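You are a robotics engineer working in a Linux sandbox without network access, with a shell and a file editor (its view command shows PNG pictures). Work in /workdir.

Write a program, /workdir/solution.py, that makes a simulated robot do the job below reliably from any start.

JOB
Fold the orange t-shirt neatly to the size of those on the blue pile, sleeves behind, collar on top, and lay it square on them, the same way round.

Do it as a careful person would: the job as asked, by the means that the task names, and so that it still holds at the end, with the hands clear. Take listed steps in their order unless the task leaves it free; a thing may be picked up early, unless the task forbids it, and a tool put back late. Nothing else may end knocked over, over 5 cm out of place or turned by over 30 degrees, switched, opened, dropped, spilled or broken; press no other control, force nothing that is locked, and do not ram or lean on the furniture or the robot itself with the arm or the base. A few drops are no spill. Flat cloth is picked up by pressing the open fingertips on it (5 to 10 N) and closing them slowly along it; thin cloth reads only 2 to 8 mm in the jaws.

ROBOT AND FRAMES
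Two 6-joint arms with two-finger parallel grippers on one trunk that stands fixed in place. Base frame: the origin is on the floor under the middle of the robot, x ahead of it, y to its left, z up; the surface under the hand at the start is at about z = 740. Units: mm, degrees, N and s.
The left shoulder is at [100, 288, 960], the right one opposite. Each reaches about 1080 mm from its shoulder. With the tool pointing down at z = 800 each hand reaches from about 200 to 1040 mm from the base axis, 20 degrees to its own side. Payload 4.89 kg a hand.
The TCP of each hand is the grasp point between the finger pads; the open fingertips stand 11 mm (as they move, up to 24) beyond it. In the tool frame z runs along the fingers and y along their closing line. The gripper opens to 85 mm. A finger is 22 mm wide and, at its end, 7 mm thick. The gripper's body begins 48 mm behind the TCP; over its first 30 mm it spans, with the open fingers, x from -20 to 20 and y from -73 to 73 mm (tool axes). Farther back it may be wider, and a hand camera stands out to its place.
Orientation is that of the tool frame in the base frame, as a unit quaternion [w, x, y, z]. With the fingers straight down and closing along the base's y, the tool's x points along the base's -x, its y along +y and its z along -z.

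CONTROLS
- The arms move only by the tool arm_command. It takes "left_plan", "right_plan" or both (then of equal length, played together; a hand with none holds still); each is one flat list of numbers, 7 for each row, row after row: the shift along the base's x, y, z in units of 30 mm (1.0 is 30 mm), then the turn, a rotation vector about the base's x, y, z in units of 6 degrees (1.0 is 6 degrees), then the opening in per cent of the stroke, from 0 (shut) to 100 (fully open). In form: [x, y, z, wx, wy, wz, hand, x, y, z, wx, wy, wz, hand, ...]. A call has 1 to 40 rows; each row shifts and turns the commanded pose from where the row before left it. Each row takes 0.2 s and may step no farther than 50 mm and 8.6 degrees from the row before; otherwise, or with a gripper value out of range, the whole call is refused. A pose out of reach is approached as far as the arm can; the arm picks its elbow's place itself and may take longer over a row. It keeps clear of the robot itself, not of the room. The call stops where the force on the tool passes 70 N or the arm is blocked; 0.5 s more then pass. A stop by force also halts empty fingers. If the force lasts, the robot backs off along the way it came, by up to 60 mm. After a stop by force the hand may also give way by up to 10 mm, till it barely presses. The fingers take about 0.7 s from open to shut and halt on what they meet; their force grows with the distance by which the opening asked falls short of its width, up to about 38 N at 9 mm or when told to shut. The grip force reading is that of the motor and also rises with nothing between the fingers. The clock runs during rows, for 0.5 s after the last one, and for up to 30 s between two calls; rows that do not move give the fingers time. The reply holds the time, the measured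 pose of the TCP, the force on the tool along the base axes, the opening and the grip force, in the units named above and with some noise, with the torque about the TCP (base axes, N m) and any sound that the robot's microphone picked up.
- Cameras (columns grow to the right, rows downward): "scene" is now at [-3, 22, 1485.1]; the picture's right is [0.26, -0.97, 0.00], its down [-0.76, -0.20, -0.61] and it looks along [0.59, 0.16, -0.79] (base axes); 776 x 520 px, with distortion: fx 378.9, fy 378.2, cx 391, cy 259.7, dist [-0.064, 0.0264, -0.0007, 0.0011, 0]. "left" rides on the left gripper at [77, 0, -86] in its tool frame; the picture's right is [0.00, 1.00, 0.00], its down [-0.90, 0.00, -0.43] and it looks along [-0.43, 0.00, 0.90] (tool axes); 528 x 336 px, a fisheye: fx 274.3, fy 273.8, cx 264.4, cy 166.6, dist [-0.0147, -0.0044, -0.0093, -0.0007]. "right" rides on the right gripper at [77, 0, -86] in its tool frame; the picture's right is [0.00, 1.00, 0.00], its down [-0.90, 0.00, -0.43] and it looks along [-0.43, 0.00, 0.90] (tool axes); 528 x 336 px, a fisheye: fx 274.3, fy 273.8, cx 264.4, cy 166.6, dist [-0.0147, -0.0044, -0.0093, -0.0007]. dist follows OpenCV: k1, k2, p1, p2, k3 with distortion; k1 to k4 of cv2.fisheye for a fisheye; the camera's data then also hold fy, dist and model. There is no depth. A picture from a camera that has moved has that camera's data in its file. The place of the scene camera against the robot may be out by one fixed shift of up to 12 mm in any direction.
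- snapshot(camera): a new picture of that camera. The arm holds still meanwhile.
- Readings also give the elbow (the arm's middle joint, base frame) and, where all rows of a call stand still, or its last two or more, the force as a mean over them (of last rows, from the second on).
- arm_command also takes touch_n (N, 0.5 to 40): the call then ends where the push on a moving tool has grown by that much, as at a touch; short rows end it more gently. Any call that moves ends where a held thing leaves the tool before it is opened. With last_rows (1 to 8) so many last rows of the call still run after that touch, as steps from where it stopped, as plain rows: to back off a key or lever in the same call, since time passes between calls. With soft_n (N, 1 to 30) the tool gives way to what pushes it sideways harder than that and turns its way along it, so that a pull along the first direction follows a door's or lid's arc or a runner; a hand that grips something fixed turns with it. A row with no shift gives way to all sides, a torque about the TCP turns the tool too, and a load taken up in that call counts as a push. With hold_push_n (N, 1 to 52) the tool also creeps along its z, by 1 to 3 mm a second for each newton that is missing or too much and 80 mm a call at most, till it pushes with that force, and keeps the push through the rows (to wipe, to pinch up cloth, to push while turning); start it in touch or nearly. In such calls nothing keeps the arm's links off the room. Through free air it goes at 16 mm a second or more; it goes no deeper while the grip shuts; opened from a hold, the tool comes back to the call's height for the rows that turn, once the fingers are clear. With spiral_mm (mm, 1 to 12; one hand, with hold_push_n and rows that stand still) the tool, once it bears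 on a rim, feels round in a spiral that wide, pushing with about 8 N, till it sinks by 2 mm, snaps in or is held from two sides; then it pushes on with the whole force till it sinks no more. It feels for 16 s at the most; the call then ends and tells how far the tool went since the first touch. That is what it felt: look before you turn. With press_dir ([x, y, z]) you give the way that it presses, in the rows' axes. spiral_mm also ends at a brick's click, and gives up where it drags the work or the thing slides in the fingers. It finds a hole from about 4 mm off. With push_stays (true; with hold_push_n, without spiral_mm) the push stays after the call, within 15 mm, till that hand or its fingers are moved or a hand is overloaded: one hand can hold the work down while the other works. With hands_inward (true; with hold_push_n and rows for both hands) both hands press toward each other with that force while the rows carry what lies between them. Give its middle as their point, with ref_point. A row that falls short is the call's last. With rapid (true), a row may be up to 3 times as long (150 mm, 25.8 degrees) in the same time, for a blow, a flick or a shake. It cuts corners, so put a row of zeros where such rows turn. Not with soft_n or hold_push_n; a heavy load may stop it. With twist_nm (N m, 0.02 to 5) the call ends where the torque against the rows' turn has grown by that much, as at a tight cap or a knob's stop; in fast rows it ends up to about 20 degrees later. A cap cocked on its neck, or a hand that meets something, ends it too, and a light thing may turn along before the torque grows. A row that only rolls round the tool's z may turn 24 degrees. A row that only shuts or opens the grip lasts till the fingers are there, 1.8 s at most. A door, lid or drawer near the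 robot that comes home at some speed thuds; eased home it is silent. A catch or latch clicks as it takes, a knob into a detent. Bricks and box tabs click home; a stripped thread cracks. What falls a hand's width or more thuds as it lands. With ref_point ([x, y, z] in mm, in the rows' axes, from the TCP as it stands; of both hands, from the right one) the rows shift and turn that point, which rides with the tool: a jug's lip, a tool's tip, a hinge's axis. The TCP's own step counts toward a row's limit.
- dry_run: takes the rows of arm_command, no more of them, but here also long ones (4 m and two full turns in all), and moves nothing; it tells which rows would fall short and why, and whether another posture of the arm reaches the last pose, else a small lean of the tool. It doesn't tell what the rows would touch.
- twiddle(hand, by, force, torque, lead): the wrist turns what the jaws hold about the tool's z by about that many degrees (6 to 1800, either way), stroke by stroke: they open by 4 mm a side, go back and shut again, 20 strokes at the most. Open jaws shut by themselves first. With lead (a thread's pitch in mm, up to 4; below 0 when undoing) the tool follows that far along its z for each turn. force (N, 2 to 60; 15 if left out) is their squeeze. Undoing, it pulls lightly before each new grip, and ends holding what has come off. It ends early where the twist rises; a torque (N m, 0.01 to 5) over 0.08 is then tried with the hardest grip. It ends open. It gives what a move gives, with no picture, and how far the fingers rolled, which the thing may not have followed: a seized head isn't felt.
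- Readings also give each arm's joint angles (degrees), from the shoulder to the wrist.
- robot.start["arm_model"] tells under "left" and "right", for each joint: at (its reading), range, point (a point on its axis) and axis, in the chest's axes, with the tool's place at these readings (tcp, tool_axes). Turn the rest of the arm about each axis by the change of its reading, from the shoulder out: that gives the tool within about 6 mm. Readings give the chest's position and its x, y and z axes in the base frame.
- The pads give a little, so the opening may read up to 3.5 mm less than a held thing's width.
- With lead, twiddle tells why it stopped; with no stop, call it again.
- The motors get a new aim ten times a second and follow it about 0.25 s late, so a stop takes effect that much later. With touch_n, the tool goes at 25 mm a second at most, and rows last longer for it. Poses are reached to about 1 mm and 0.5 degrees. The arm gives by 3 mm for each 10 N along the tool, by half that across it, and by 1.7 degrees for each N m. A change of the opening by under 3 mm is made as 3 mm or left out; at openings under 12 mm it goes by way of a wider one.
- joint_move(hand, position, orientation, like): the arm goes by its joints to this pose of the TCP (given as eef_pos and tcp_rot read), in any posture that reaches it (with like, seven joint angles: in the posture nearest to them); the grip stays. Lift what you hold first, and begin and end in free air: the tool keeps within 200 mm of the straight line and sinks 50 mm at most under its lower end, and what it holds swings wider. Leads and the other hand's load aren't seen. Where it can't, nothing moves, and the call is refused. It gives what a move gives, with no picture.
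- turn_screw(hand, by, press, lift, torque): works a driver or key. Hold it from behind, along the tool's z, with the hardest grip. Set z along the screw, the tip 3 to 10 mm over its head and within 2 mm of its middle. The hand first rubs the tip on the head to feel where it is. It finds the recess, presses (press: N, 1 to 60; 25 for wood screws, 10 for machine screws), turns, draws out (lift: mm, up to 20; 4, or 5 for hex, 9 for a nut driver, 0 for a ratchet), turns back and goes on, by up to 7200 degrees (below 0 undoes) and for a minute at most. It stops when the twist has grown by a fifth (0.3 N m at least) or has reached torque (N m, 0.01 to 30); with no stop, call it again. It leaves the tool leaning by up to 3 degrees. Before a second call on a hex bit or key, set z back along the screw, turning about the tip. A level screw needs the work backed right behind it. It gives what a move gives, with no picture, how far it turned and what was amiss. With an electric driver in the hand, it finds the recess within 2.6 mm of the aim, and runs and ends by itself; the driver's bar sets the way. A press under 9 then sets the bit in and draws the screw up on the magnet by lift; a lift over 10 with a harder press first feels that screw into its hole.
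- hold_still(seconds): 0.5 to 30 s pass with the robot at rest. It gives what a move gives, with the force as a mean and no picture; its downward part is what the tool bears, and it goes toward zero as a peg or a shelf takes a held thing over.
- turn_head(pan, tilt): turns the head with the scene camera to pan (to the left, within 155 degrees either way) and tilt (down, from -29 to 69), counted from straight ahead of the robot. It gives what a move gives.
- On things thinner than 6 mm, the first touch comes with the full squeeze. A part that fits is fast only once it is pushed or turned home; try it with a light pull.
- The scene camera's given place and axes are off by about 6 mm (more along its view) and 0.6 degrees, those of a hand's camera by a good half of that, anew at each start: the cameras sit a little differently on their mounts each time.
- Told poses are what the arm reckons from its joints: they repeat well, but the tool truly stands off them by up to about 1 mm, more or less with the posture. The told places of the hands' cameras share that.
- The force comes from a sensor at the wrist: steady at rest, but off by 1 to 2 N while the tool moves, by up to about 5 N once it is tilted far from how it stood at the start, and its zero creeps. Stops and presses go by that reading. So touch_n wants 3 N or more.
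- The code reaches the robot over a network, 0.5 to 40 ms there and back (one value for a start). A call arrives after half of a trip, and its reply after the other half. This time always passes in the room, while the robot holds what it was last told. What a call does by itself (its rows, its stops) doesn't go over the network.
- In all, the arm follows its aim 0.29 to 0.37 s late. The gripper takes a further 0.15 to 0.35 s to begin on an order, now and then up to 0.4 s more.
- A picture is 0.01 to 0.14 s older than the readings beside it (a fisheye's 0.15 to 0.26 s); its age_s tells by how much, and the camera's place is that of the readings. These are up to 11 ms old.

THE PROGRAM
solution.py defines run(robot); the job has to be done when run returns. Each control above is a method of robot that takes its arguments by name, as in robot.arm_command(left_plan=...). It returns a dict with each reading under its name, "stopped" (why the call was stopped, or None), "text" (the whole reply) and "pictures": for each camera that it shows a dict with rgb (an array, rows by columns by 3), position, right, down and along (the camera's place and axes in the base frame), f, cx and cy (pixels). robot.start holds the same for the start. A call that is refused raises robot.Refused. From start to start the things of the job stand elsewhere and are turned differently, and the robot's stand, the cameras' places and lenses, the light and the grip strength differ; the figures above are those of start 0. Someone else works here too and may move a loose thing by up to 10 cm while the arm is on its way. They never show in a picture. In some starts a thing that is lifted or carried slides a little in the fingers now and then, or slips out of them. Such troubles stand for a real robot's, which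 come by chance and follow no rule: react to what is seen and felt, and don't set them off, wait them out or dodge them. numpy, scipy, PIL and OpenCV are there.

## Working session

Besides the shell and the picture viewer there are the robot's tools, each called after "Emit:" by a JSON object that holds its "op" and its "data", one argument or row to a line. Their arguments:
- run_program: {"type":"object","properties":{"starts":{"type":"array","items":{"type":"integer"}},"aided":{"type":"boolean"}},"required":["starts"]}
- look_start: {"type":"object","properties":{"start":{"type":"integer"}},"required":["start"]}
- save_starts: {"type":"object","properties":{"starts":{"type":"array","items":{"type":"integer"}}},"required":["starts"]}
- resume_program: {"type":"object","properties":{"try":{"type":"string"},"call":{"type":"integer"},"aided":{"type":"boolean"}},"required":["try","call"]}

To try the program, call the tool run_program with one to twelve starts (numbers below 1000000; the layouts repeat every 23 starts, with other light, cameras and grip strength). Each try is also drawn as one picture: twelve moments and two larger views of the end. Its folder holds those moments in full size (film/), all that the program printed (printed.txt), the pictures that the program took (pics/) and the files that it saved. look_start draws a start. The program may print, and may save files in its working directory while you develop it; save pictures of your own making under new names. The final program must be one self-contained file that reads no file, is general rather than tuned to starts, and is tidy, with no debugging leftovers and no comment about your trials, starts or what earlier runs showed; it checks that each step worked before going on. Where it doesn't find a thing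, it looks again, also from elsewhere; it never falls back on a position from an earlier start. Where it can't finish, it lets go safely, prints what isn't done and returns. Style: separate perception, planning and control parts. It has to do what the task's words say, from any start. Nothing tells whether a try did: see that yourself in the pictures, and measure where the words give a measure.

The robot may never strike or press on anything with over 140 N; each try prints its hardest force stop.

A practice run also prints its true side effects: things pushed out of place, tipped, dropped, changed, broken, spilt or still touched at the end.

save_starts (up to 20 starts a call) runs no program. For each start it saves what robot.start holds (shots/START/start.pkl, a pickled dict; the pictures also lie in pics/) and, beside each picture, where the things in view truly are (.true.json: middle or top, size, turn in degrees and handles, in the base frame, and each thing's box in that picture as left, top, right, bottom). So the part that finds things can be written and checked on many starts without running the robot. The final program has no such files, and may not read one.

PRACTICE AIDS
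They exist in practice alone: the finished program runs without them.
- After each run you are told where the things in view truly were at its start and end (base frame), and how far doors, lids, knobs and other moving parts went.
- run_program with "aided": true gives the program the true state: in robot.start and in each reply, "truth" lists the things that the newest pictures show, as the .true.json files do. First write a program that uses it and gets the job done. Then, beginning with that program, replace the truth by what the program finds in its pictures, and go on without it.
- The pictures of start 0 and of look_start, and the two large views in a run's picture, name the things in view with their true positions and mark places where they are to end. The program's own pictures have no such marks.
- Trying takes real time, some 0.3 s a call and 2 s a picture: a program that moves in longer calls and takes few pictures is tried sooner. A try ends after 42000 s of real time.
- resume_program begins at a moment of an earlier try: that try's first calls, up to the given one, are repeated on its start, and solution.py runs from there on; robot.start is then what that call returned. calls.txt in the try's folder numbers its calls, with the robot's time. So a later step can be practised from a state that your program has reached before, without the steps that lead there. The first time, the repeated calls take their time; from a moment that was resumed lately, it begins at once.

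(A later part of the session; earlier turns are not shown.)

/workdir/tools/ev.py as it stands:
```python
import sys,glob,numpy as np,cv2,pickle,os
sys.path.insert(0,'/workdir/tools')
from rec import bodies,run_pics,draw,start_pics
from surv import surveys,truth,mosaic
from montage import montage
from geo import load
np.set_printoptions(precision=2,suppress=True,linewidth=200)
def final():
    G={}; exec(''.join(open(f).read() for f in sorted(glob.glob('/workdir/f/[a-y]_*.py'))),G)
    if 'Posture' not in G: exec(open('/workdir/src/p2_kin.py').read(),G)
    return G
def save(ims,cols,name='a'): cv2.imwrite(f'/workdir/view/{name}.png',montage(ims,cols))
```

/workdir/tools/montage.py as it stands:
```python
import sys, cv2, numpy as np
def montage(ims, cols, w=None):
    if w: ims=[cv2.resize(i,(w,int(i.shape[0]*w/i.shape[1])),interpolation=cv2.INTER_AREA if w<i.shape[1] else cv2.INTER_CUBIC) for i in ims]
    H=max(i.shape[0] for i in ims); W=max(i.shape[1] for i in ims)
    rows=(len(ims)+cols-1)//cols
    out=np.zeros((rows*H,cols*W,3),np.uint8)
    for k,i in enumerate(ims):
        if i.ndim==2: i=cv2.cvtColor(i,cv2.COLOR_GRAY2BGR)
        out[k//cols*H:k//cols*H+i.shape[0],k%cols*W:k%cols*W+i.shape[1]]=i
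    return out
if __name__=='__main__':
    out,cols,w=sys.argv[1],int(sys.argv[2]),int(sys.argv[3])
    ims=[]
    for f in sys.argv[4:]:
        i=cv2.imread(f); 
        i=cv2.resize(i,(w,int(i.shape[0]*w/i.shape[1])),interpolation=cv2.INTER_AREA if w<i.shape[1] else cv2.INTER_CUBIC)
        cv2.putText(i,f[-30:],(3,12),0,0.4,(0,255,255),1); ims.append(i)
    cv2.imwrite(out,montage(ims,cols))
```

```bash
cd /workdir && ls runs | tail -12; ls runs/023_start26 runs/023_start26/pics | head -70; cat x/drv.py x/v1.py; cat tools/show.py; grep -v '^#' runs/023_start26/debug.txt | cut -c1-200 | head -80
```

```text
016_start13
016_start8
017_start8
018_start13
019_start8
020_start8
021_start27
021_start30
022_start26
022_start34
023_start26
023_start30
runs/023_start26:
calls.txt
debug.txt
film
film.png
log.pkl
pics
printed.txt
solution.py

runs/023_start26/pics:
000_left.json
000_left.png
000_right.json
000_right.png
000_scene.json
000_scene.png
003_left.json
003_left.png
004_right.json
004_right.png
005_scene.json
005_scene.png
007_right.json
007_right.png
009_left.json
009_left.png
012_left.json
012_left.png
019_right.json
019_right.png
021_right.json
021_right.png
031_right.json
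031_right.png
036_right.json
036_right.png
038_right.json
038_right.png
049_right.json
049_right.png
052_right.json
052_right.png
062_left.json
062_left.png
063_right.json
063_right.png
065_left.json
065_left.png
066_right.json
066_right.png
073_left.json
073_left.png
074_right.json
074_right.png
079_left.json
079_left.png
080_right.json
080_right.png
084_left.json
084_left.png
085_right.json
085_right.png
086_scene.json
086_scene.png
088_left.json
088_left.png
090_left.json
090_left.png
097_right.json


# ---- resume driver
def state(p, table, pile, lead):
    job = Job(p); job.table = table; job.pile = pile; job.layout = Layout(table, pile, lead); return job
def wrapped(f):
    def run(robot):
        p = Proxy(robot); _print = print
        globals()['print'] = lambda *a: (_print('#%d' % p.n, *a), dbg('>>>', *a))
        p.log.append({k: v for k, v in robot.start.items() if k != 'pictures'})
        try: f(p)
        finally: pickle.dump(p.log, open('log.pkl', 'wb'))
    return run
def hem_state(p):
    if p.start['left_eef_pos'][1] < 150: job = state(p, (188, 992, -752, 652), Frame((792, 313), -2.2), 'right')
    else: job = state(p, (385, 1190, -700, 700), Frame((715, -334), 176.4), 'left')
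    job.hands.twist = {'left': -90.0, 'right': 90.0}
    return job
@wrapped
def run(p):
    job = hem_state(p); hands = job.hands; place = job.layout.folding_place()
    hands.turn_head(0, 38)
    yaws, span = hands.yaws(place), 330
    def go(way, step=48, settle=0): hands.move(together([pair(place, yaws, a, h, span) for a, h in way]), step, settle)
    def report(name):
        hands.pictures('scene', 'left', 'right')
        T = p.log[-1]['truth'] or p.log[-3]['truth']; T = T['things'] if isinstance(T, dict) else T
        for t in T:
            if 'orange' in t['name']: print(name, fmt(place.local(t['neck'])), [fmt(place.local(c)) + str(c[2] - 740) for c in t['own_corners'][2:]], t.get('lies_open'))
    go([(340, 200)], 80)
    for name, a0, way, step in (('base', -50, ((-30, 464), (150, 325), (325, 200)), 48),
                          ('drag', -170, ((-150, 464), (30, 325), (205, 200), (325, 200)), 48),
                          ('fast', -50, ((-30, 464), (150, 325), (325, 200)), 120),
                          ('lowdrag', -170, ((-150, 464), (30, 300), (200, 130), (380, 110), (325, 200)), 48),
                          ('steep', -50, ((-40, 464), (60, 300), (200, 150), (380, 110), (325, 200)), 48)):
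        go([(a0, 510)], 80, 3)
        if name in ('base', 'drag'): report('hang')
        go(way, step, 1)
        report(name)
"""show.py run call... [-c cols] [-w width]: montage of a run's pictures; call numbers as in debug.txt (k-th call), or 'all'"""
import sys,glob,pickle; sys.path.insert(0,'/workdir/tools')
from ev import *
a=sys.argv[1:]; cols=int(a.pop(a.index('-c')+1)) if '-c' in a else 3; w=int(a.pop(a.index('-w')+1)) if '-w' in a else 528
a=[x for x in a if x[0]!='-']; ims=[]
for x in a:
    if '_' in x and 'start' in x:
        run=x; fs=sorted(glob.glob(f'/workdir/runs/{run}/pics/*.png'),key=lambda f:int(os.path.basename(f).split('_')[0]))
        log=pickle.load(open(f'/workdir/runs/{run}/log.pkl','rb')); 
        first=0 if 'time_s' in log[0] and open(f'/workdir/runs/{run}/solution.py').read().count('resume driver') else 1
        ks=[i+first for i,l in enumerate(log) if 'snap' in l]; table=dict(zip(ks,fs[len(fs)-len(ks):])); continue
    for k in (ks if x=='all' else [k for k in ks if int(x.split(':')[0])<=k<=int(x.split(':')[-1])]):
        f=table[k]; im=cv2.imread(f); im=cv2.resize(im,(w,w*336//528),interpolation=cv2.INTER_CUBIC)
        cv2.putText(im,run+' #%d '%k+os.path.basename(f)[:-4],(4,14),0,.5,(255,0,0)); ims.append(im)
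save(ims,cols)
      truth [[522,333,742],[581,274,745],[572,218,741],[554,397,741]] neck [691.0, 263.0, 749.0] top 828.0
      find_table (342,1.17e+03,-502,908)
      find_pile [646.4,-72.0]
      seam_depth -0.00987
      seam_depth 0.068
      measure_pile F(646,-69,196.1)
      aim [537.1,406.9] [3.8,-13.2]
      truth [[604,482,741],[539,248,747],[608,271,741],[571,673,751]] neck [606.0, 433.0, 747.0] top 790.0
      aim [545.0,268.3] [-12.9,-1.7]
      truth [[615,366,742],[420,126,747],[484,126,750],[428,558,745]] neck [582.0, 376.0, 750.0] top 780.0
      find_skirt (F(312,255,375.0),0.00639)
      find_sleeves None
>>> Setback: the shirt did not open out.
      truth [[668,411,745],[469,252,747],[565,267,757],[573,674,750]] neck [645.0, 439.0, 742.0] top 782.0
      aim [477.4,268.7] [-6.0,-0.1]
      truth [[606,365,742],[412,129,746],[731,256,742],[428,577,744]] neck [656.0, 525.0, 742.0] top 776.0
      find_skirt (F(247,360,367.3),0.532)
      find_sleeves {l:([424.9,584.3],[0.0,1.0]),r:([730.6,248.7],[0.7,-0.7])}
      truth [[606,365,742],[412,129,746],[731,256,742],[428,576,744]] neck [656.0, 525.0, 742.0] top 776.0
      aim [718.4,260.6] [-7.7,-2.7]
      truth [[493,570,742],[449,251,755],[782,123,741],[776,569,744]] neck [705.0, 357.0, 741.0] top 774.0
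      find_skirt (F(928,353,172.7),0.735)
      aim [498.7,573.5] [0.0,0.0]
      aim [457.0,247.1] [-0.1,7.1]
      folding_place F(445,352,-10.0)
      truth [[668,478,892],[610,149,902],[585,149,741],[588,544,748]] neck [442.0, 320.0, 742.0] top 912.0
      find_collar (F(423,333,-3.8),0.683)
      seam_depth -0.0281
      truth [[474,489,744],[435,166,753],[583,150,741],[587,545,748]] neck [439.0, 320.0, 742.0] top 772.0
      find_halved (F(436,330,-8.1),0.702)
      find_cuff ([627.2,535.6],[0.5,0.8])
      find_cuff None
>>> Setback: the halved shirt does not lie flat.
      find_pile [645.3,-71.2]
      aim [588.1,544.2] [2.3,8.2]
      truth [[506,325,772],[650,234,742],[628,178,749],[571,679,768]] neck [509.0, 408.0, 747.0] top 784.0
      aim [611.5,196.0] [9.0,-0.2]
      truth [[751,535,742],[738,194,746],[401,86,744],[427,612,761]] neck [461.0, 342.0, 742.0] top 773.0
      find_skirt (F(281,367,359.0),0.862)
      find_sleeves {l:([425.8,614.9],[0.0,1.0]),r:([425.4,89.4],[-0.0,-1.0])}
      truth [[751,535,742],[738,194,746],[401,86,744],[427,613,761]] neck [461.0, 342.0, 742.0] top 773.0
      aim [425.4,106.4] [-13.8,-2.8]
      truth [[440,537,742],[444,198,746],[770,77,749],[772,602,754]] neck [672.0, 343.0, 746.0] top 765.0
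      find_skirt (F(899,360,179.3),0.631)
      aim [446.7,530.3] [9.0,-2.1]
      aim [442.7,201.4] [3.0,-0.0]
      folding_place F(445,352,-10.0)
      truth [[667,488,893],[614,156,894],[539,141,741],[603,544,747]] neck [456.0, 349.0, 742.0] top 910.0
      truth [[667,488,893],[614,156,894],[539,141,741],[603,544,747]] neck [456.0, 349.0, 742.0] top 909.0
      find_collar (F(436,347,-6.4),0.729)
      seam_depth -0.0231
      truth [[483,506,742],[449,182,744],[539,141,741],[604,545,746]] neck [454.0, 348.0, 742.0] top 772.0
      find_halved (F(447,356,-11.8),0.675)
      find_cuff ([646.5,527.3],[0.7,0.7])
      find_cuff ([539.7,137.6],[0.0,-1.0])
      aim [640.7,521.1] [-1.4,-1.5]
      aim [539.5,146.1] [0.0,-1.0]
      truth [[478,458,757],[532,281,786],[579,343,772],[553,298,750]] neck [458.0, 340.0, 742.0] top 811.0
      measure_pile F(645,-68,196.6)
      stacking_place F(645,-68,196.6)
      extent (F(568,330,-11.8),[239.9,201.5])
>>> Setback: the cloth's edge is not where it was.
>>> cut
```

```bash
cd /workdir && cat tools/ev.py tools/mock.py; cat /tmp/fp.py /tmp/w2.py; nproc; free -g
```

```text
import sys,glob,numpy as np,cv2,pickle,os
sys.path.insert(0,'/workdir/tools')
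from rec import bodies,run_pics,draw,start_pics
from surv import surveys,truth,mosaic
from montage import montage
from geo import load
np.set_printoptions(precision=2,suppress=True,linewidth=200)
def final():
    G={}; exec(''.join(open(f).read() for f in sorted(glob.glob('/workdir/f/[a-y]_*.py'))),G)
    if 'Posture' not in G: exec(open('/workdir/src/p2_kin.py').read(),G)
    return G
def save(ims,cols,name='a'): cv2.imwrite(f'/workdir/view/{name}.png',montage(ims,cols))
"""A cheap stand-in for the robot: mass-spring cloth, drawn pictures, reach and clearance checks."""
import sys,os,pickle,json,runpy,numpy as np,cv2,time
from scipy.spatial.transform import Rotation as Rot
from scipy.spatial import Delaunay
import scipy.sparse as sp
sys.path.insert(0,'/workdir/tools')
from rec import lib
from montage import montage
K=lib('p0_head','p1_see','p2_kin'); project=K['project']; Posture=K['Posture']
TABLES=json.load(open('/workdir/tools/tables.json'))
HALF=[(12,0),(10,28),(0,58),(114,260),(197,216),(195,171),(470,170),(470,0)]
POLY=np.array(HALF+[(a,-b) for a,b in HALF[-2:0:-1]],np.float32)
def mesh(h=30):
    pts=[]
    for a,b in zip(POLY,np.roll(POLY,-1,0)):
        n=max(1,round(np.linalg.norm(b-a)/h)); pts+=[a+(b-a)*i/n for i in range(n)]
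    for i,x in enumerate(np.arange(20,470,h*.87)):
        for y in np.arange(-9,10)*h+(i%2)*h/2:
            if cv2.pointPolygonTest(POLY,(float(x),float(y)),True)>h*.55: pts.append((x,y))
    pts=np.array(pts,float); T=Delaunay(pts).simplices
    T=np.array([t for t in T if cv2.pointPolygonTest(POLY,tuple(map(float,pts[t].mean(0))),True)>1])
    E=np.unique(np.sort(np.vstack([T[:,[0,1]],T[:,[1,2]],T[:,[0,2]]]),1),axis=0)
    return pts,T,E
REST,TRI,EDG=mesh(); L0=np.linalg.norm(REST[EDG[:,0]]-REST[EDG[:,1]],axis=1); N=len(REST)
D=sp.csr_matrix((np.r_[np.ones(len(EDG)),-np.ones(len(EDG))],(np.r_[np.arange(len(EDG)),np.arange(len(EDG))],EDG.T.ravel())),shape=(len(EDG),N)); DT=D.T.tocsr()
def node(p): return int(np.argmin(np.linalg.norm(REST-p,axis=1)))
class Mock:
    class Refused(Exception): pass
    def __init__(s,n,slips=(),errors=1.):
        s.rng=np.random.default_rng(n); s.lay=n%23; s.slips=list(slips); s.issues=[]; s.film=[]; s.calls=0; s.awake=0; s.pics=0
        st=pickle.load(open(f'/workdir/shots/{s.lay}/start.pkl','rb')); T=json.load(open(f'/workdir/shots/{s.lay}/pics/000_scene.true.json'))['things']
        s.table=TABLES[str(s.lay)]; s.pile=max((t for t in T if 'folded' in t['name']),key=lambda t:t['centre'][2]); s.pf=s.pf0=K['Frame'](s.pile['centre'],s.pile['yaw']-90)
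        sh=[t for t in T if 'orange' in t['name']][0]; c=np.array(sh['centre'][:2]); f=K['Frame'](c,K['angle'](np.array(sh['own_corners'][3][:2])-c)-90)
        q=(REST-(200,0))*.36; q[:,1]+=22*np.exp(-np.linalg.norm(REST-(114,260),axis=1)/60); q[:,0]*=.8
        s.x=np.column_stack([f.place(q),np.full(N,742.)+s.rng.uniform(0,3,N)]); s.v=np.zeros((N,3)); s.asleep=True
        s.cams={k:{a:b for a,b in c.items() if a!='rgb'} for k,c in st['pictures'].items()}
        s.err={k:(s.rng.normal(0,3*errors,3),Rot.from_rotvec(s.rng.normal(0,.3*errors,3),degrees=True)) for k in s.cams}
        s.p={h:np.array(st[h+'_eef_pos']) for h in K['HANDS']}; s.R={h:Rot.from_quat([*st[h+'_tcp_rot'][1:],st[h+'_tcp_rot'][0]]) for h in s.p}
        s.g={h:85. for h in s.p}; s.held={h:None for h in s.p}; s.t=0.; s.rays={}; s.base={k:v for k,v in st.items() if k!='pictures'}
        s.head=st.get('head pan, tilt',[0,45]); s.start=s.reply(); s.start['pictures']={k:s.picture(k) for k in s.cams}
    def tip(s,h): return s.p[h]+23*s.R[h].apply([0,0,1])
    def floor(s,xy):
        t=s.table; z=np.where((xy[:,0]>t[0])&(xy[:,0]<t[1])&(xy[:,1]>t[2])&(xy[:,1]<t[3]),742.,0.)
        l=s.pf.local(xy); return np.where((abs(l[:,0])<116)&(abs(l[:,1])<102),783.,z)
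    def sim(s,secs,paths):
        if s.asleep and not any(v is not None for v in s.held.values()): return
        s.asleep=False; s.awake+=secs; n=int(secs/.0025); dt=secs/n
        for i in range(n):
            if i%4==0: fl=s.floor(s.x); fl=np.where(s.x[:,2]<fl-45,0,fl)
            s.v[:,2]-=9810*dt; s.v*=1-3*dt; y=s.x+s.v*dt
            for it in range(2):
                d=s.D@y; l=np.sqrt((d*d).sum(1))+1e-9; e=(l-s.L0)/l; y-=.22*(s.DT@(d*np.where(e>0,e,e*s.soft)[:,None]))
                for h,hd in s.held.items():
                    if hd is not None: a,b=paths.get(h,(s.tip(h),)*2) if h in paths else (s.tips[h],)*2; y[hd]=a+(b-a)*(i+1)/n
            if s.sheet: y+=np.outer((s.sheet[1]-y@s.sheet[0])*.05,s.sheet[0])
            pen=fl-y[:,2]; c=pen>0; mv=y[c,:2]-s.x[c,:2]; m=np.linalg.norm(mv,axis=1)+1e-9
            y[c,:2]-=mv*np.minimum(1,.7*np.minimum(pen[c],1)/m)[:,None]; y[c,2]+=np.minimum(pen[c],1.)
            s.v=(y-s.x)/dt; s.x=y
        s.soft=max(s.soft,.02) if s.x[:,2].max()>1000 else s.soft
        if not any(v is not None for v in s.held.values()) and np.percentile(np.abs(s.v),99)<12: s.asleep=True; s.v[:]=0
    easy=False; soft=0.; D,DT,L0=D,DT,L0; sheet=False
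    def glue(s,on):
        s.D,s.DT,s.L0=D,DT,L0
        if on:
            q=s.x[:,:2]; T=Delaunay(q+s.rng.normal(0,.3,q.shape)).simplices; E=np.unique(np.sort(np.vstack([T[:,[0,1]],T[:,[1,2]],T[:,[0,2]]]),1),axis=0)
            l=np.linalg.norm(q[E[:,0]]-q[E[:,1]],axis=1); E=E[l<70]; s.x[:,2]=s.x[:,2].min()
            s.D=sp.csr_matrix((np.r_[np.ones(len(E)),-np.ones(len(E))],(np.r_[np.arange(len(E)),np.arange(len(E))],E.T.ravel())),shape=(len(E),N)); s.DT=s.D.T.tocsr()*.8; s.L0=l[l<70]
    def cheat(s):
        if any(v is None for v in s.held.values()):
            s.sheet=False
            if any(v is not None and s.tip(h)[2]>1150 for h,v in s.held.items()): s.soft=.02; s.glue(False)
            return
        a,b=[REST[s.held[h][0]] for h in s.p]; A,B=s.tip('left'),s.tip('right')
        if min(a[0],b[0])>420 and abs(a[1]-b[1])>250 and A[2]>1200:
            e=K['unit'](A-B)*np.sign(a[1]-b[1]); q=REST-(a+b)/2; s.x=(A+B)/2+np.outer(q[:,1],e)+np.outer(q[:,0],[0,0,1])+s.rng.normal(0,.3,(N,3)); s.v[:]=0; s.soft=.3; s.sheet=(e,q[:,1]+(A+B)/2@e)
    def push(s):
        for h in s.p:
            if s.g[h]>60 and s.tip(h)[2]<750:
                l=s.pf.local(s.tip(h)); pen=np.array([131,116.5])-abs(l)
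                if (pen>0).all():
                    k=pen.argmin(); d=-np.sign(l[k])*pen[k]*s.pf.axes[k]; s.pf=K['Frame'](s.pf.origin+d,s.pf.turn); s.x[s.x[:,2].max()<900 and s.x[:,2]>760,:2]+=d
    def note(s,m):
        if not any(i[0]==s.calls and i[1][:12]==m[:12] for i in s.issues): s.issues.append((s.calls,m)); print('   !!!',s.calls,m)
    def check(s):
        P={h:Posture(h,s.tip(h),s.R[h]) for h in s.p}; balls={}
        for h,p in P.items():
            if p.stretch>814 or p.stretch<190: s.note(f'reach {h} {p.stretch:.0f} at {s.tip(h).round()}')
            if abs(p.roll)>172: s.note(f'roll {h} {p.roll:.0f}')
            if p.bend<.25: s.note(f'singular {h}')
            rods=p.rods(s.g[h]); balls[h]=np.array([[*c,r] for a,b,r in rods for c in np.linspace(a,b,6)])
            b=balls[h][:48]; low=(b[:,2]-b[:,3]-s.floor(b)).min()
            if low<5: s.note(f'table {h} {low:.0f} tip {s.tip(h).round()} ball {(b[:,2]-b[:,3]-s.floor(b)).argmin()} pile {s.pf.origin.round()}')
            if s.tip(h)[2]+s.g[h]/85*12<s.floor(s.tip(h)[None])[0]-6: s.note(f'press {h} {s.tip(h).round()}')
            if abs(balls[h][:,1]).max()>s.table[3 if h=='left' else 2]*K['SIDE'][h]+60: s.note(f'tree {h} {abs(balls[h][:,1]).max():.0f}')
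        a,b=balls['left'],balls['right']; gap=(np.linalg.norm(a[:,None,:3]-b[None,:,:3],axis=2)-a[:,None,3]-b[None,:,3]).min()
        if gap<10: s.note(f'arms {gap:.0f}')
    def arm_command(s,left_plan=None,right_plan=None,rapid=False,**kw):
        s.calls+=1; pl={h:np.array(p,float).reshape(-1,7) for h,p in (('left',left_plan),('right',right_plan)) if p is not None}
        n=len(next(iter(pl.values()))); assert 1<=n<=40 and all(len(p)==n for p in pl.values()); k=3 if rapid else 1
        for p in pl.values(): assert np.isfinite(p).all() and (np.linalg.norm(p[:,:3],axis=1)*30<=50*k).all() and (np.linalg.norm(p[:,3:6],axis=1)*6<=8.6*k).all() and (p[:,6]>=0).all() and (p[:,6]<=100).all(),p
        for i in range(n):
            s.tips={h:s.tip(h) for h in s.p}; paths={}; secs=.2
            for h,p in pl.items():
                r=p[i]; a=s.tip(h); s.p[h]=s.p[h]+r[:3]*30; s.R[h]=Rot.from_rotvec(r[3:6]*6,degrees=True)*s.R[h]; paths[h]=(a,s.tip(h)); g=r[6]*.85
                if abs(g-s.g[h])>3 and np.abs(r[:3]).max()<.2: secs=1.6 if g<3 else .7
                if g<3<=s.g[h]:
                    if s.soft>.25 and np.linalg.norm(s.x[:,:2]-s.x[:,:2].mean(0),axis=1).max()<195 and s.D is D: s.glue(True)
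                    d=(s.x-s.tip(h)); l=d@s.R[h].as_matrix(); c=np.where((abs(l[:,0])<24)&(abs(l[:,1])<s.g[h]/2+8)&(abs(d[:,2])<22))[0]
                    s.held[h]=c[np.argsort(np.linalg.norm(d[c],axis=1))[:1 if np.ptp(REST[c],axis=0).max()<90 or s.soft==0 else 4]] if len(c) else None
                    if s.held[h] is None and s.easy: s.held[h]=np.array([np.linalg.norm(d,axis=1).argmin()])
                    if s.held[h] is None: s.note(f'miss {h}')
                if g>10: s.held[h]=None
                s.g[h]=g
            s.push(); s.check(); s.sim(min(secs,.4),paths); s.t+=secs
            if s.slips and s.t>s.slips[0]:
                hs=[h for h in s.p if s.held[h] is not None and s.tip(h)[2]>900]
                if hs: s.held[hs[s.rng.integers(len(hs))]]=None; s.slips.pop(0); print('   (slip)')
        s.tips={h:s.tip(h) for h in s.p}; s.sim(.5,{}); s.t+=.5; s.cheat()
        if not s.asleep: s.film.append(s.top())
        return s.reply()
    def reply(s):
        r=dict(s.base); r.update(time_s=round(s.t,1),stopped=None,text='',pictures={})
        F={h:np.zeros(3) for h in s.p}
        if all(v is not None for v in s.held.values()):
            d=s.tip('left')-s.tip('right'); rest=np.linalg.norm(REST[s.held['left']][:,None]-REST[s.held['right']][None],axis=2).min()
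            T=max(0,np.linalg.norm(d)-rest+10)*.35; F['left']-=T*K['unit'](d); F['right']+=T*K['unit'](d)
            if T>30 and not s.easy: s.note(f'tension {T:.0f}')
        for h in s.p:
            q=s.R[h].as_quat(); F[h][2]+=max(0,s.floor(s.tip(h)[None])[0]+2-s.tip(h)[2])*2.5
            r.update({h+'_eef_pos':s.p[h].round(1).tolist(),h+'_tcp_rot':[q[3],*q[:3]],h+'_wrist_force':F[h].round(1).tolist(),h+'_gripper_width':s.g[h] if s.held[h] is None else 2.2+2.2*len(s.held[h])})
        own=[s.x[node(p)].round().tolist() for p in ((470,-170),(470,170),(114,260),(114,-260))]
        r['truth']=[dict(name='orange t-shirt',centre=s.x.mean(0).tolist(),own_corners=own,neck=s.x[node((12,0))].round().tolist(),lies_open=0,top_z=s.x[:,2].max().round()),s.pile]
        return r
    def hold_still(s,seconds): s.calls+=1; s.tips={h:s.tip(h) for h in s.p}; s.sim(min(seconds,1),{}); s.t+=seconds; return s.reply()
    def turn_head(s,pan,tilt):
        s.calls+=1; s.t+=1; R=Rot.from_euler('ZY',[pan,tilt],degrees=True); c=s.cams['scene']
        c.update(along=R.apply([1,0,0]),right=R.apply([0,-1,0]),down=R.apply([0,0,-1]),position=np.array([5.,5,1490])); return s.reply()
    def snapshot(s,camera): s.calls+=1; s.pics+=1; return dict(pictures={camera:s.picture(camera)},truth=s.reply()['truth'])
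    def paint(s,im,proj):
        def poly(P,col):
            u=proj(P)
            if (u>-900).all(): cv2.fillPoly(im,[(u*8).astype(np.int32)],col,cv2.LINE_8,3)
        def line(P,col):
            u=proj(P)
            if (u>-900).all(): cv2.polylines(im,[(u*8).astype(np.int32)],False,col,2,cv2.LINE_AA,3)
        box=np.array([(-114,-100),(114,-100),(114,100),(-114,100)]); arc=np.array([(-114+70*np.sin(t),57*np.cos(t)) for t in np.linspace(0,np.pi,12)])
        for z in (742,755,768,781): poly(np.column_stack([s.pf.place(box),[z]*4]),(45,60,90) if z<781 else (70,95,140))
        line(np.column_stack([s.pf.place(arc),[781]*12]),(45,60,95))
        u=proj(s.x); ok=(u>-900).all(1); u=(u*8).astype(np.int32)
        for t in TRI[ok[TRI].all(1)]: cv2.fillConvexPoly(im,u[t],(165,100,72),cv2.LINE_8,3)
        R=np.array([(70*np.sin(t),57*np.cos(t)) for t in np.linspace(0,np.pi,12)]); near=np.where(np.linalg.norm(REST-(30,0),axis=1)<85)[0]
        A=np.linalg.lstsq(np.column_stack([REST[near],np.ones(len(near))]),s.x[near],rcond=None)[0]
        if np.cross(A[0],A[1])[2]<-.5: line(np.column_stack([R,np.ones(12)])@A,(125,72,52))
    def picture(s,k):
        c=dict(s.cams[k])
        if k!='scene':
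            R=s.R[k]; c.update(position=s.p[k]+R.apply([77,0,-86]),right=R.apply([0,1,0]),down=R.apply(K['unit']([-.9,0,-.43])),along=R.apply(K['unit']([-.43,0,.9])))
        c={a:(np.array(b,float) if isinstance(b,list) else b) for a,b in c.items()}; M=np.array([c['right'],c['down'],c['along']]); dp,dR=s.err[k]; M2=dR.as_matrix()@M
        t=dict(c,position=c['position']+dp@M,right=M2[0],down=M2[1],along=M2[2]); W,H=(776,520) if k=='scene' else (528,336)
        if k not in s.rays:
            uv=np.stack(np.meshgrid(np.arange(W),np.arange(H)),-1).reshape(-1,1,2).astype(float); Km=np.array([[c['f'],0,c['cx']],[0,c['fy'],c['cy']],[0,0,1]])
            xy=(cv2.undistortPoints if k=='scene' else cv2.fisheye.undistortPoints)(uv,Km,np.array(c['dist'])).reshape(H,W,2); s.rays[k]=np.dstack([xy,np.ones((H,W))])
        d=s.rays[k]@M2; P=t['position']+d*((740-t['position'][2])/np.minimum(d[...,2],-1e-3))[...,None]; T=s.table
        on=(P[...,0]>T[0])&(P[...,0]<T[1])&(P[...,1]>T[2])&(P[...,1]<T[3])
        grain=cv2.remap(GRAIN,((P[...,1]+1000)/2).astype(np.float32),(P[...,0]/2).astype(np.float32),cv2.INTER_LINEAR)
        im=np.where(on[...,None],np.array([175,165,140])*(1+grain[...,None]),[125,90,68]).clip(0,255).astype(np.uint8); s.paint(im,lambda X:project(t,X)[0])
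        c['rgb']=(cv2.GaussianBlur(im,(0,0),.7)+s.rng.normal(0,2,im.shape)).clip(0,255).astype(np.uint8); return c
    def top(s):
        im=np.full((220,320,3),60,np.uint8); f=lambda X:np.stack([(800-X[:,1])/5,(1250-X[:,0])/5],-1); T=s.table
        cv2.rectangle(im,*f(np.array([[T[0],T[2]],[T[1],T[3]]])).astype(int).tolist(),(175,165,140),-1); s.paint(im,f)
        for h in s.p: cv2.circle(im,f(s.tip(h)[None])[0].astype(int).tolist(),3,(255,0,0) if h=='left' else (0,200,0),-1 if s.held[h] is not None else 1)
        cv2.putText(im,f'#{s.calls} {s.t:.0f}s',(3,12),0,.4,(255,255,255)); return im[:,:,::-1]
GRAIN=cv2.GaussianBlur(np.random.default_rng(0).normal(0,.3,(800,1000)).astype(np.float32),(0,0),2)
def run(n,slips=(),film=True,program='/workdir/solution.py'):
    os.chdir('/tmp'); G={}; exec(open(program).read(),G); m=Mock(n,slips)
    if os.environ.get('EASY'):
        m.easy=True
        def lenient(name):
            f=G[name]; G[name]=lambda v,g: (lambda r:(r[0] if r[1]>.45 else (g.moved(114,turn=180) if name=='find_skirt' else g),.9))(f(v,g))
        for k in ('find_skirt','find_collar','find_halved'): lenient(k)
        G['find_cuff']=lambda v,s,side:(s.place((160,236*side)),s.direction((.47,.88*side)))
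        fs=G['find_sleeves']; G['find_sleeves']=lambda v,l,e: fs(v,l,e) or {h:((l.place((-310,130*l.side(h))),l.direction(G['unit']((-1,l.side(h))))) if h==G['JOB'].layout.other else (e[h],l.axes[1]*l.side(h))) for h in e}
        G['shows_front']=lambda *a:False; G['EdgeGrip'].aim=lambda *a:None; G['TipGrip'].aim=lambda *a:None
        G['extent']=lambda p,f:(f if f is G['JOB'].pile else f.moved(135),G['PILE_SIZE']); init=G['Job'].__init__
        def keep(j,r): init(j,r); G['JOB']=j
        G['Job'].__init__=keep
    try: G['run'](m)
    finally:
        l=m.pf.local(m.x); print(f'END {n} t{m.t:.0f} awake{m.awake:.0f} pics{m.pics} along',l[:,0].min().round(),l[:,0].max().round(),'across',l[:,1].min().round(),l[:,1].max().round(),'neck',l[node((12,0))].round(),'issues',len(m.issues),'pile moved',(m.pf.origin-m.pf0.origin).round())
        if film: fr=m.film+[m.top()]; cv2.imwrite(f'/workdir/view/mock{n}.png',montage(fr if len(fr)<=30 else [fr[i] for i in np.linspace(0,len(fr)-1,30).astype(int)],6))
    return m
if __name__=='__main__': run(int(sys.argv[1]),[float(a) for a in sys.argv[2:]])
import sys; sys.path.insert(0,'/workdir/tools')
from ev import *
G=final()
for n,p in surveys(G).items():
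    sh,pl=truth(p); t=G['find_table'](p[:3]); L=G['Layout'](t,G['Frame'](pl['centre'],pl['yaw']-90)); f=L.folding_place()
    print(n,'near',round(t[0]),f.origin.round(),f.turn,'landing',L.landing(f),end=' | ')
import sys; sys.path.insert(0,'/workdir/tools')
from ev import *
G=final(); globals().update({k:v for k,v in G.items() if k[0]!='_'})
B=run_pics(G,'021_start27'); cam0=B['058_left']
def cam(hand,pose):
    R=pose.rotation(); c=dict(cam0); tcp=pose.tip-TIP*R.apply([0,0,1])
    c.update(position=tcp+R.apply([77,0,-86]),right=R.apply([0,1,0]),down=R.apply([-.9,0,-.43]),along=R.apply([-.43,0,.9]),bodies=Posture(hand,pose).rods(2)); return c
res=[]
for along,height in ((140,165),(180,160),(160,170),(200,155)):
  for dy in (-90,-75,-60,-45,-35,0):
    for lx in (0,-9,-18):
      for ly in (15,0,-8,-16,-24):
        sc=[]
        for p,turn in ((560,0),(690,0),(725,180),(650,180)):
            place=Frame((p,0),turn); hand='left'; sd=place.side(hand)
            pose=within_reach(hand,Pose(above(place.place((along,165*sd)),height),dy*sd,(lx,ly))); c=cam(hand,pose)
            pts=np.array([above(place.place((a,y*sd)),2) for a in range(-40,101,20) for y in range(-40,161,20)])
            px,_=project(c,pts); ok=inside((0,527,0,335),px,8)&~hidden(c,pts)
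            # hem band
            hem=pose.tip; d=pts-c['position']; t=(hem[2]-c['position'][2])/d[:,2]; xs=c['position'][0]+t*d[:,0]; ys=c['position'][1]+t*d[:,1]
            ok&=~(((xs-hem[0])*sd>-25)&(ys<hem[1]+10))
            sc.append(ok.mean())
        res.append((min(sc),along,height,dy,lx,ly,np.round(sc,2)))
for r in sorted(res,key=lambda r:-r[0]+.001*abs(r[3])+.002*abs(r[4])+.002*abs(r[5]))[:14]: print(r[1:])
print([r[1:] for r in res if r[3:6]==(-35,-18,-8)])
2
               total        used        free      shared  buff/cache   available
Mem:               3           0           3           0           0           3
Swap:              0           0           0
```

```bash
cd /workdir && python3 tools/show.py 023_start26 60:80 135:160 -c 3 -w 500; grep -n '^#' runs/023_start26/debug.txt | sed -n 28,50p | cut -c1-220
```

```text
43:#39 take_sleeves/look t63.3 W1495  | [425,584,754] y-90 l0 F[-0.5,-0.4,1.1] w5.3 | [571,188,1151] y-0 l14 F[-0.4,0.7,-1.7] w85.2
47:#41 take_sleeves/pinch t65.6 W1543  | [425,584,754] y-90 l0 F[-0.6,-0.1,0.9] w5.3 | [719,261,825] y106 l11 F[-0.8,0.3,-0.7] w40.1
50:#43 take_sleeves/pinch t67.2 W1580  | [425,584,754] y-90 l0 F[-0.5,-0.2,0.8] w5.3 | [711,259,747] y106 l11 F[-0.7,0.0,-0.5] w40.1
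51:#44 take_sleeves/pinch t68.6 W1617  | [425,584,754] y-90 l0 F[-0.7,-0.3,1.0] w5.3 | [710,259,745] y106 l11 F[-1.0,0.2,2.4] w2.4
52:#45 lay/hang t71.1 W1674  | [365,564,1150] y-90 l0 F[0.1,-0.4,-0.3] w5.3 | [366,139,1149] y60 l0 F[-0.5,0.0,-0.4] w2.4
53:#46 lay/tauten t71.9 W1690  | [365,577,1150] y-90 l0 F[-0.3,-1.1,0.0] w5.3 | [365,127,1150] y60 l0 F[-0.8,1.8,-1.0] w2.4
54:#47 take_hem/lay t75.5 W1769  | [775,577,755] y-90 l0 F[-0.4,-0.3,0.8] w5.3 | [776,126,755] y60 l3 F[-0.4,0.1,0.3] w2.4
55:#48 take_hem/release t77.5 W1792  | [784,586,864] y-90 l0 F[0.1,-0.3,-0.1] w24.5 | [784,118,864] y60 l6 F[0.5,0.1,-0.3] w24.5
56:#49 take_hem/look t79.4 W1796  | [590,487,1117] y-0 l13 F[0.1,-0.4,-0.3] w85.2 | [548,162,1124] y-0 l11 F[-0.5,0.3,-0.9] w85.2
59:#52 take_hem/pinch t81.4 W1801  | [498,573,822] y-7 l0 F[0.3,-0.3,0.8] w31.2 | [456,247,823] y-7 l0 F[-0.2,-0.8,1.0] w30.7
62:#55 take_hem/pinch t83.1 W1813  | [499,574,743] y-7 l0 F[-0.5,0.0,4.2] w31.2 | [458,254,743] y-7 l0 F[0.1,-0.1,3.7] w30.7
63:#56 take_hem/pinch t84.5 W1838  | [499,574,743] y-7 l0 F[-0.2,-0.6,6.3] w1.9 | [458,256,743] y-7 l1 F[-0.5,1.2,5.5] w3.6
65:#57 fold_in_half/hang t87.1 W1875  | [414,520,1247] y-10 l0 F[0.2,-0.2,-0.1] w1.9 | [357,203,1247] y-10 l2 F[0.3,0.7,-0.8] w3.1
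66:#58 fold_in_half t92.9 W1958  | [669,475,896] y-72 l12 F[0.7,-1.2,0.1] w1.9 | [615,159,896] y52 l12 F[0.0,0.9,-1.4] w3.1
69:#61 fold_in_half t96.7 W2012  | [476,488,754] y-7 l0 F[0.0,-0.5,0.7] w1.9 | [441,170,754] y-6 l0 F[0.0,0.4,-0.2] w3.1
70:#62 fold_in_half/release t98.6 W2031  | [472,500,864] y-7 l0 F[0.1,0.0,-0.1] w24.0 | [434,160,864] y-6 l0 F[-0.2,0.5,-0.3] w24.5
72:#63 take_cuffs/look t100.6 W2035  | [588,453,1067] y0 l13 F[0.1,-0.1,0.0] w85.2 | [567,158,1070] y-0 l10 F[-0.6,0.0,-0.7] w85.2
78:#66 survey/turn_head t102.0 W2039  | [588,453,1067] y0 l13 F[0.2,-0.2,0.2] w85.2 | [567,158,1070] y-0 l10 F[-0.4,0.3,-0.7] w85.2
79:#67 survey/look t103.9 W2042  | [656,331,1156] y-0 l13 F[0.0,-0.1,0.0] w85.2 | [655,-329,1157] y0 l13 F[-0.9,0.5,-0.8] w85.2
81:#71 take_corner t105.6 W2048  | [599,455,1037] y0 l13 F[0.4,-0.3,0.1] w85.2 | [521,-450,1060] y-0 l0 F[-0.4,0.3,0.5] w85.2
82:#73 take_corner/pinch t107.6 W2053  | [589,545,821] y84 l0 F[0.0,-0.2,0.3] w40.3 | [521,-450,1060] y-0 l0 F[-0.7,-0.3,0.3] w85.2
84:#75 take_corner/pinch t109.3 W2061  | [590,552,742] y84 l0 F[-0.6,-0.3,0.8] w40.3 | [521,-450,1060] y-0 l0 F[-0.2,-0.1,-0.5] w85.2
85:#76 take_corner/pinch t111.0 W2079  | [590,552,742] y84 l0 F[0.4,0.2,5.8] w4.1 | [521,-450,1060] y-0 l0 F[-0.5,-0.3,-0.4] w85.2
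```

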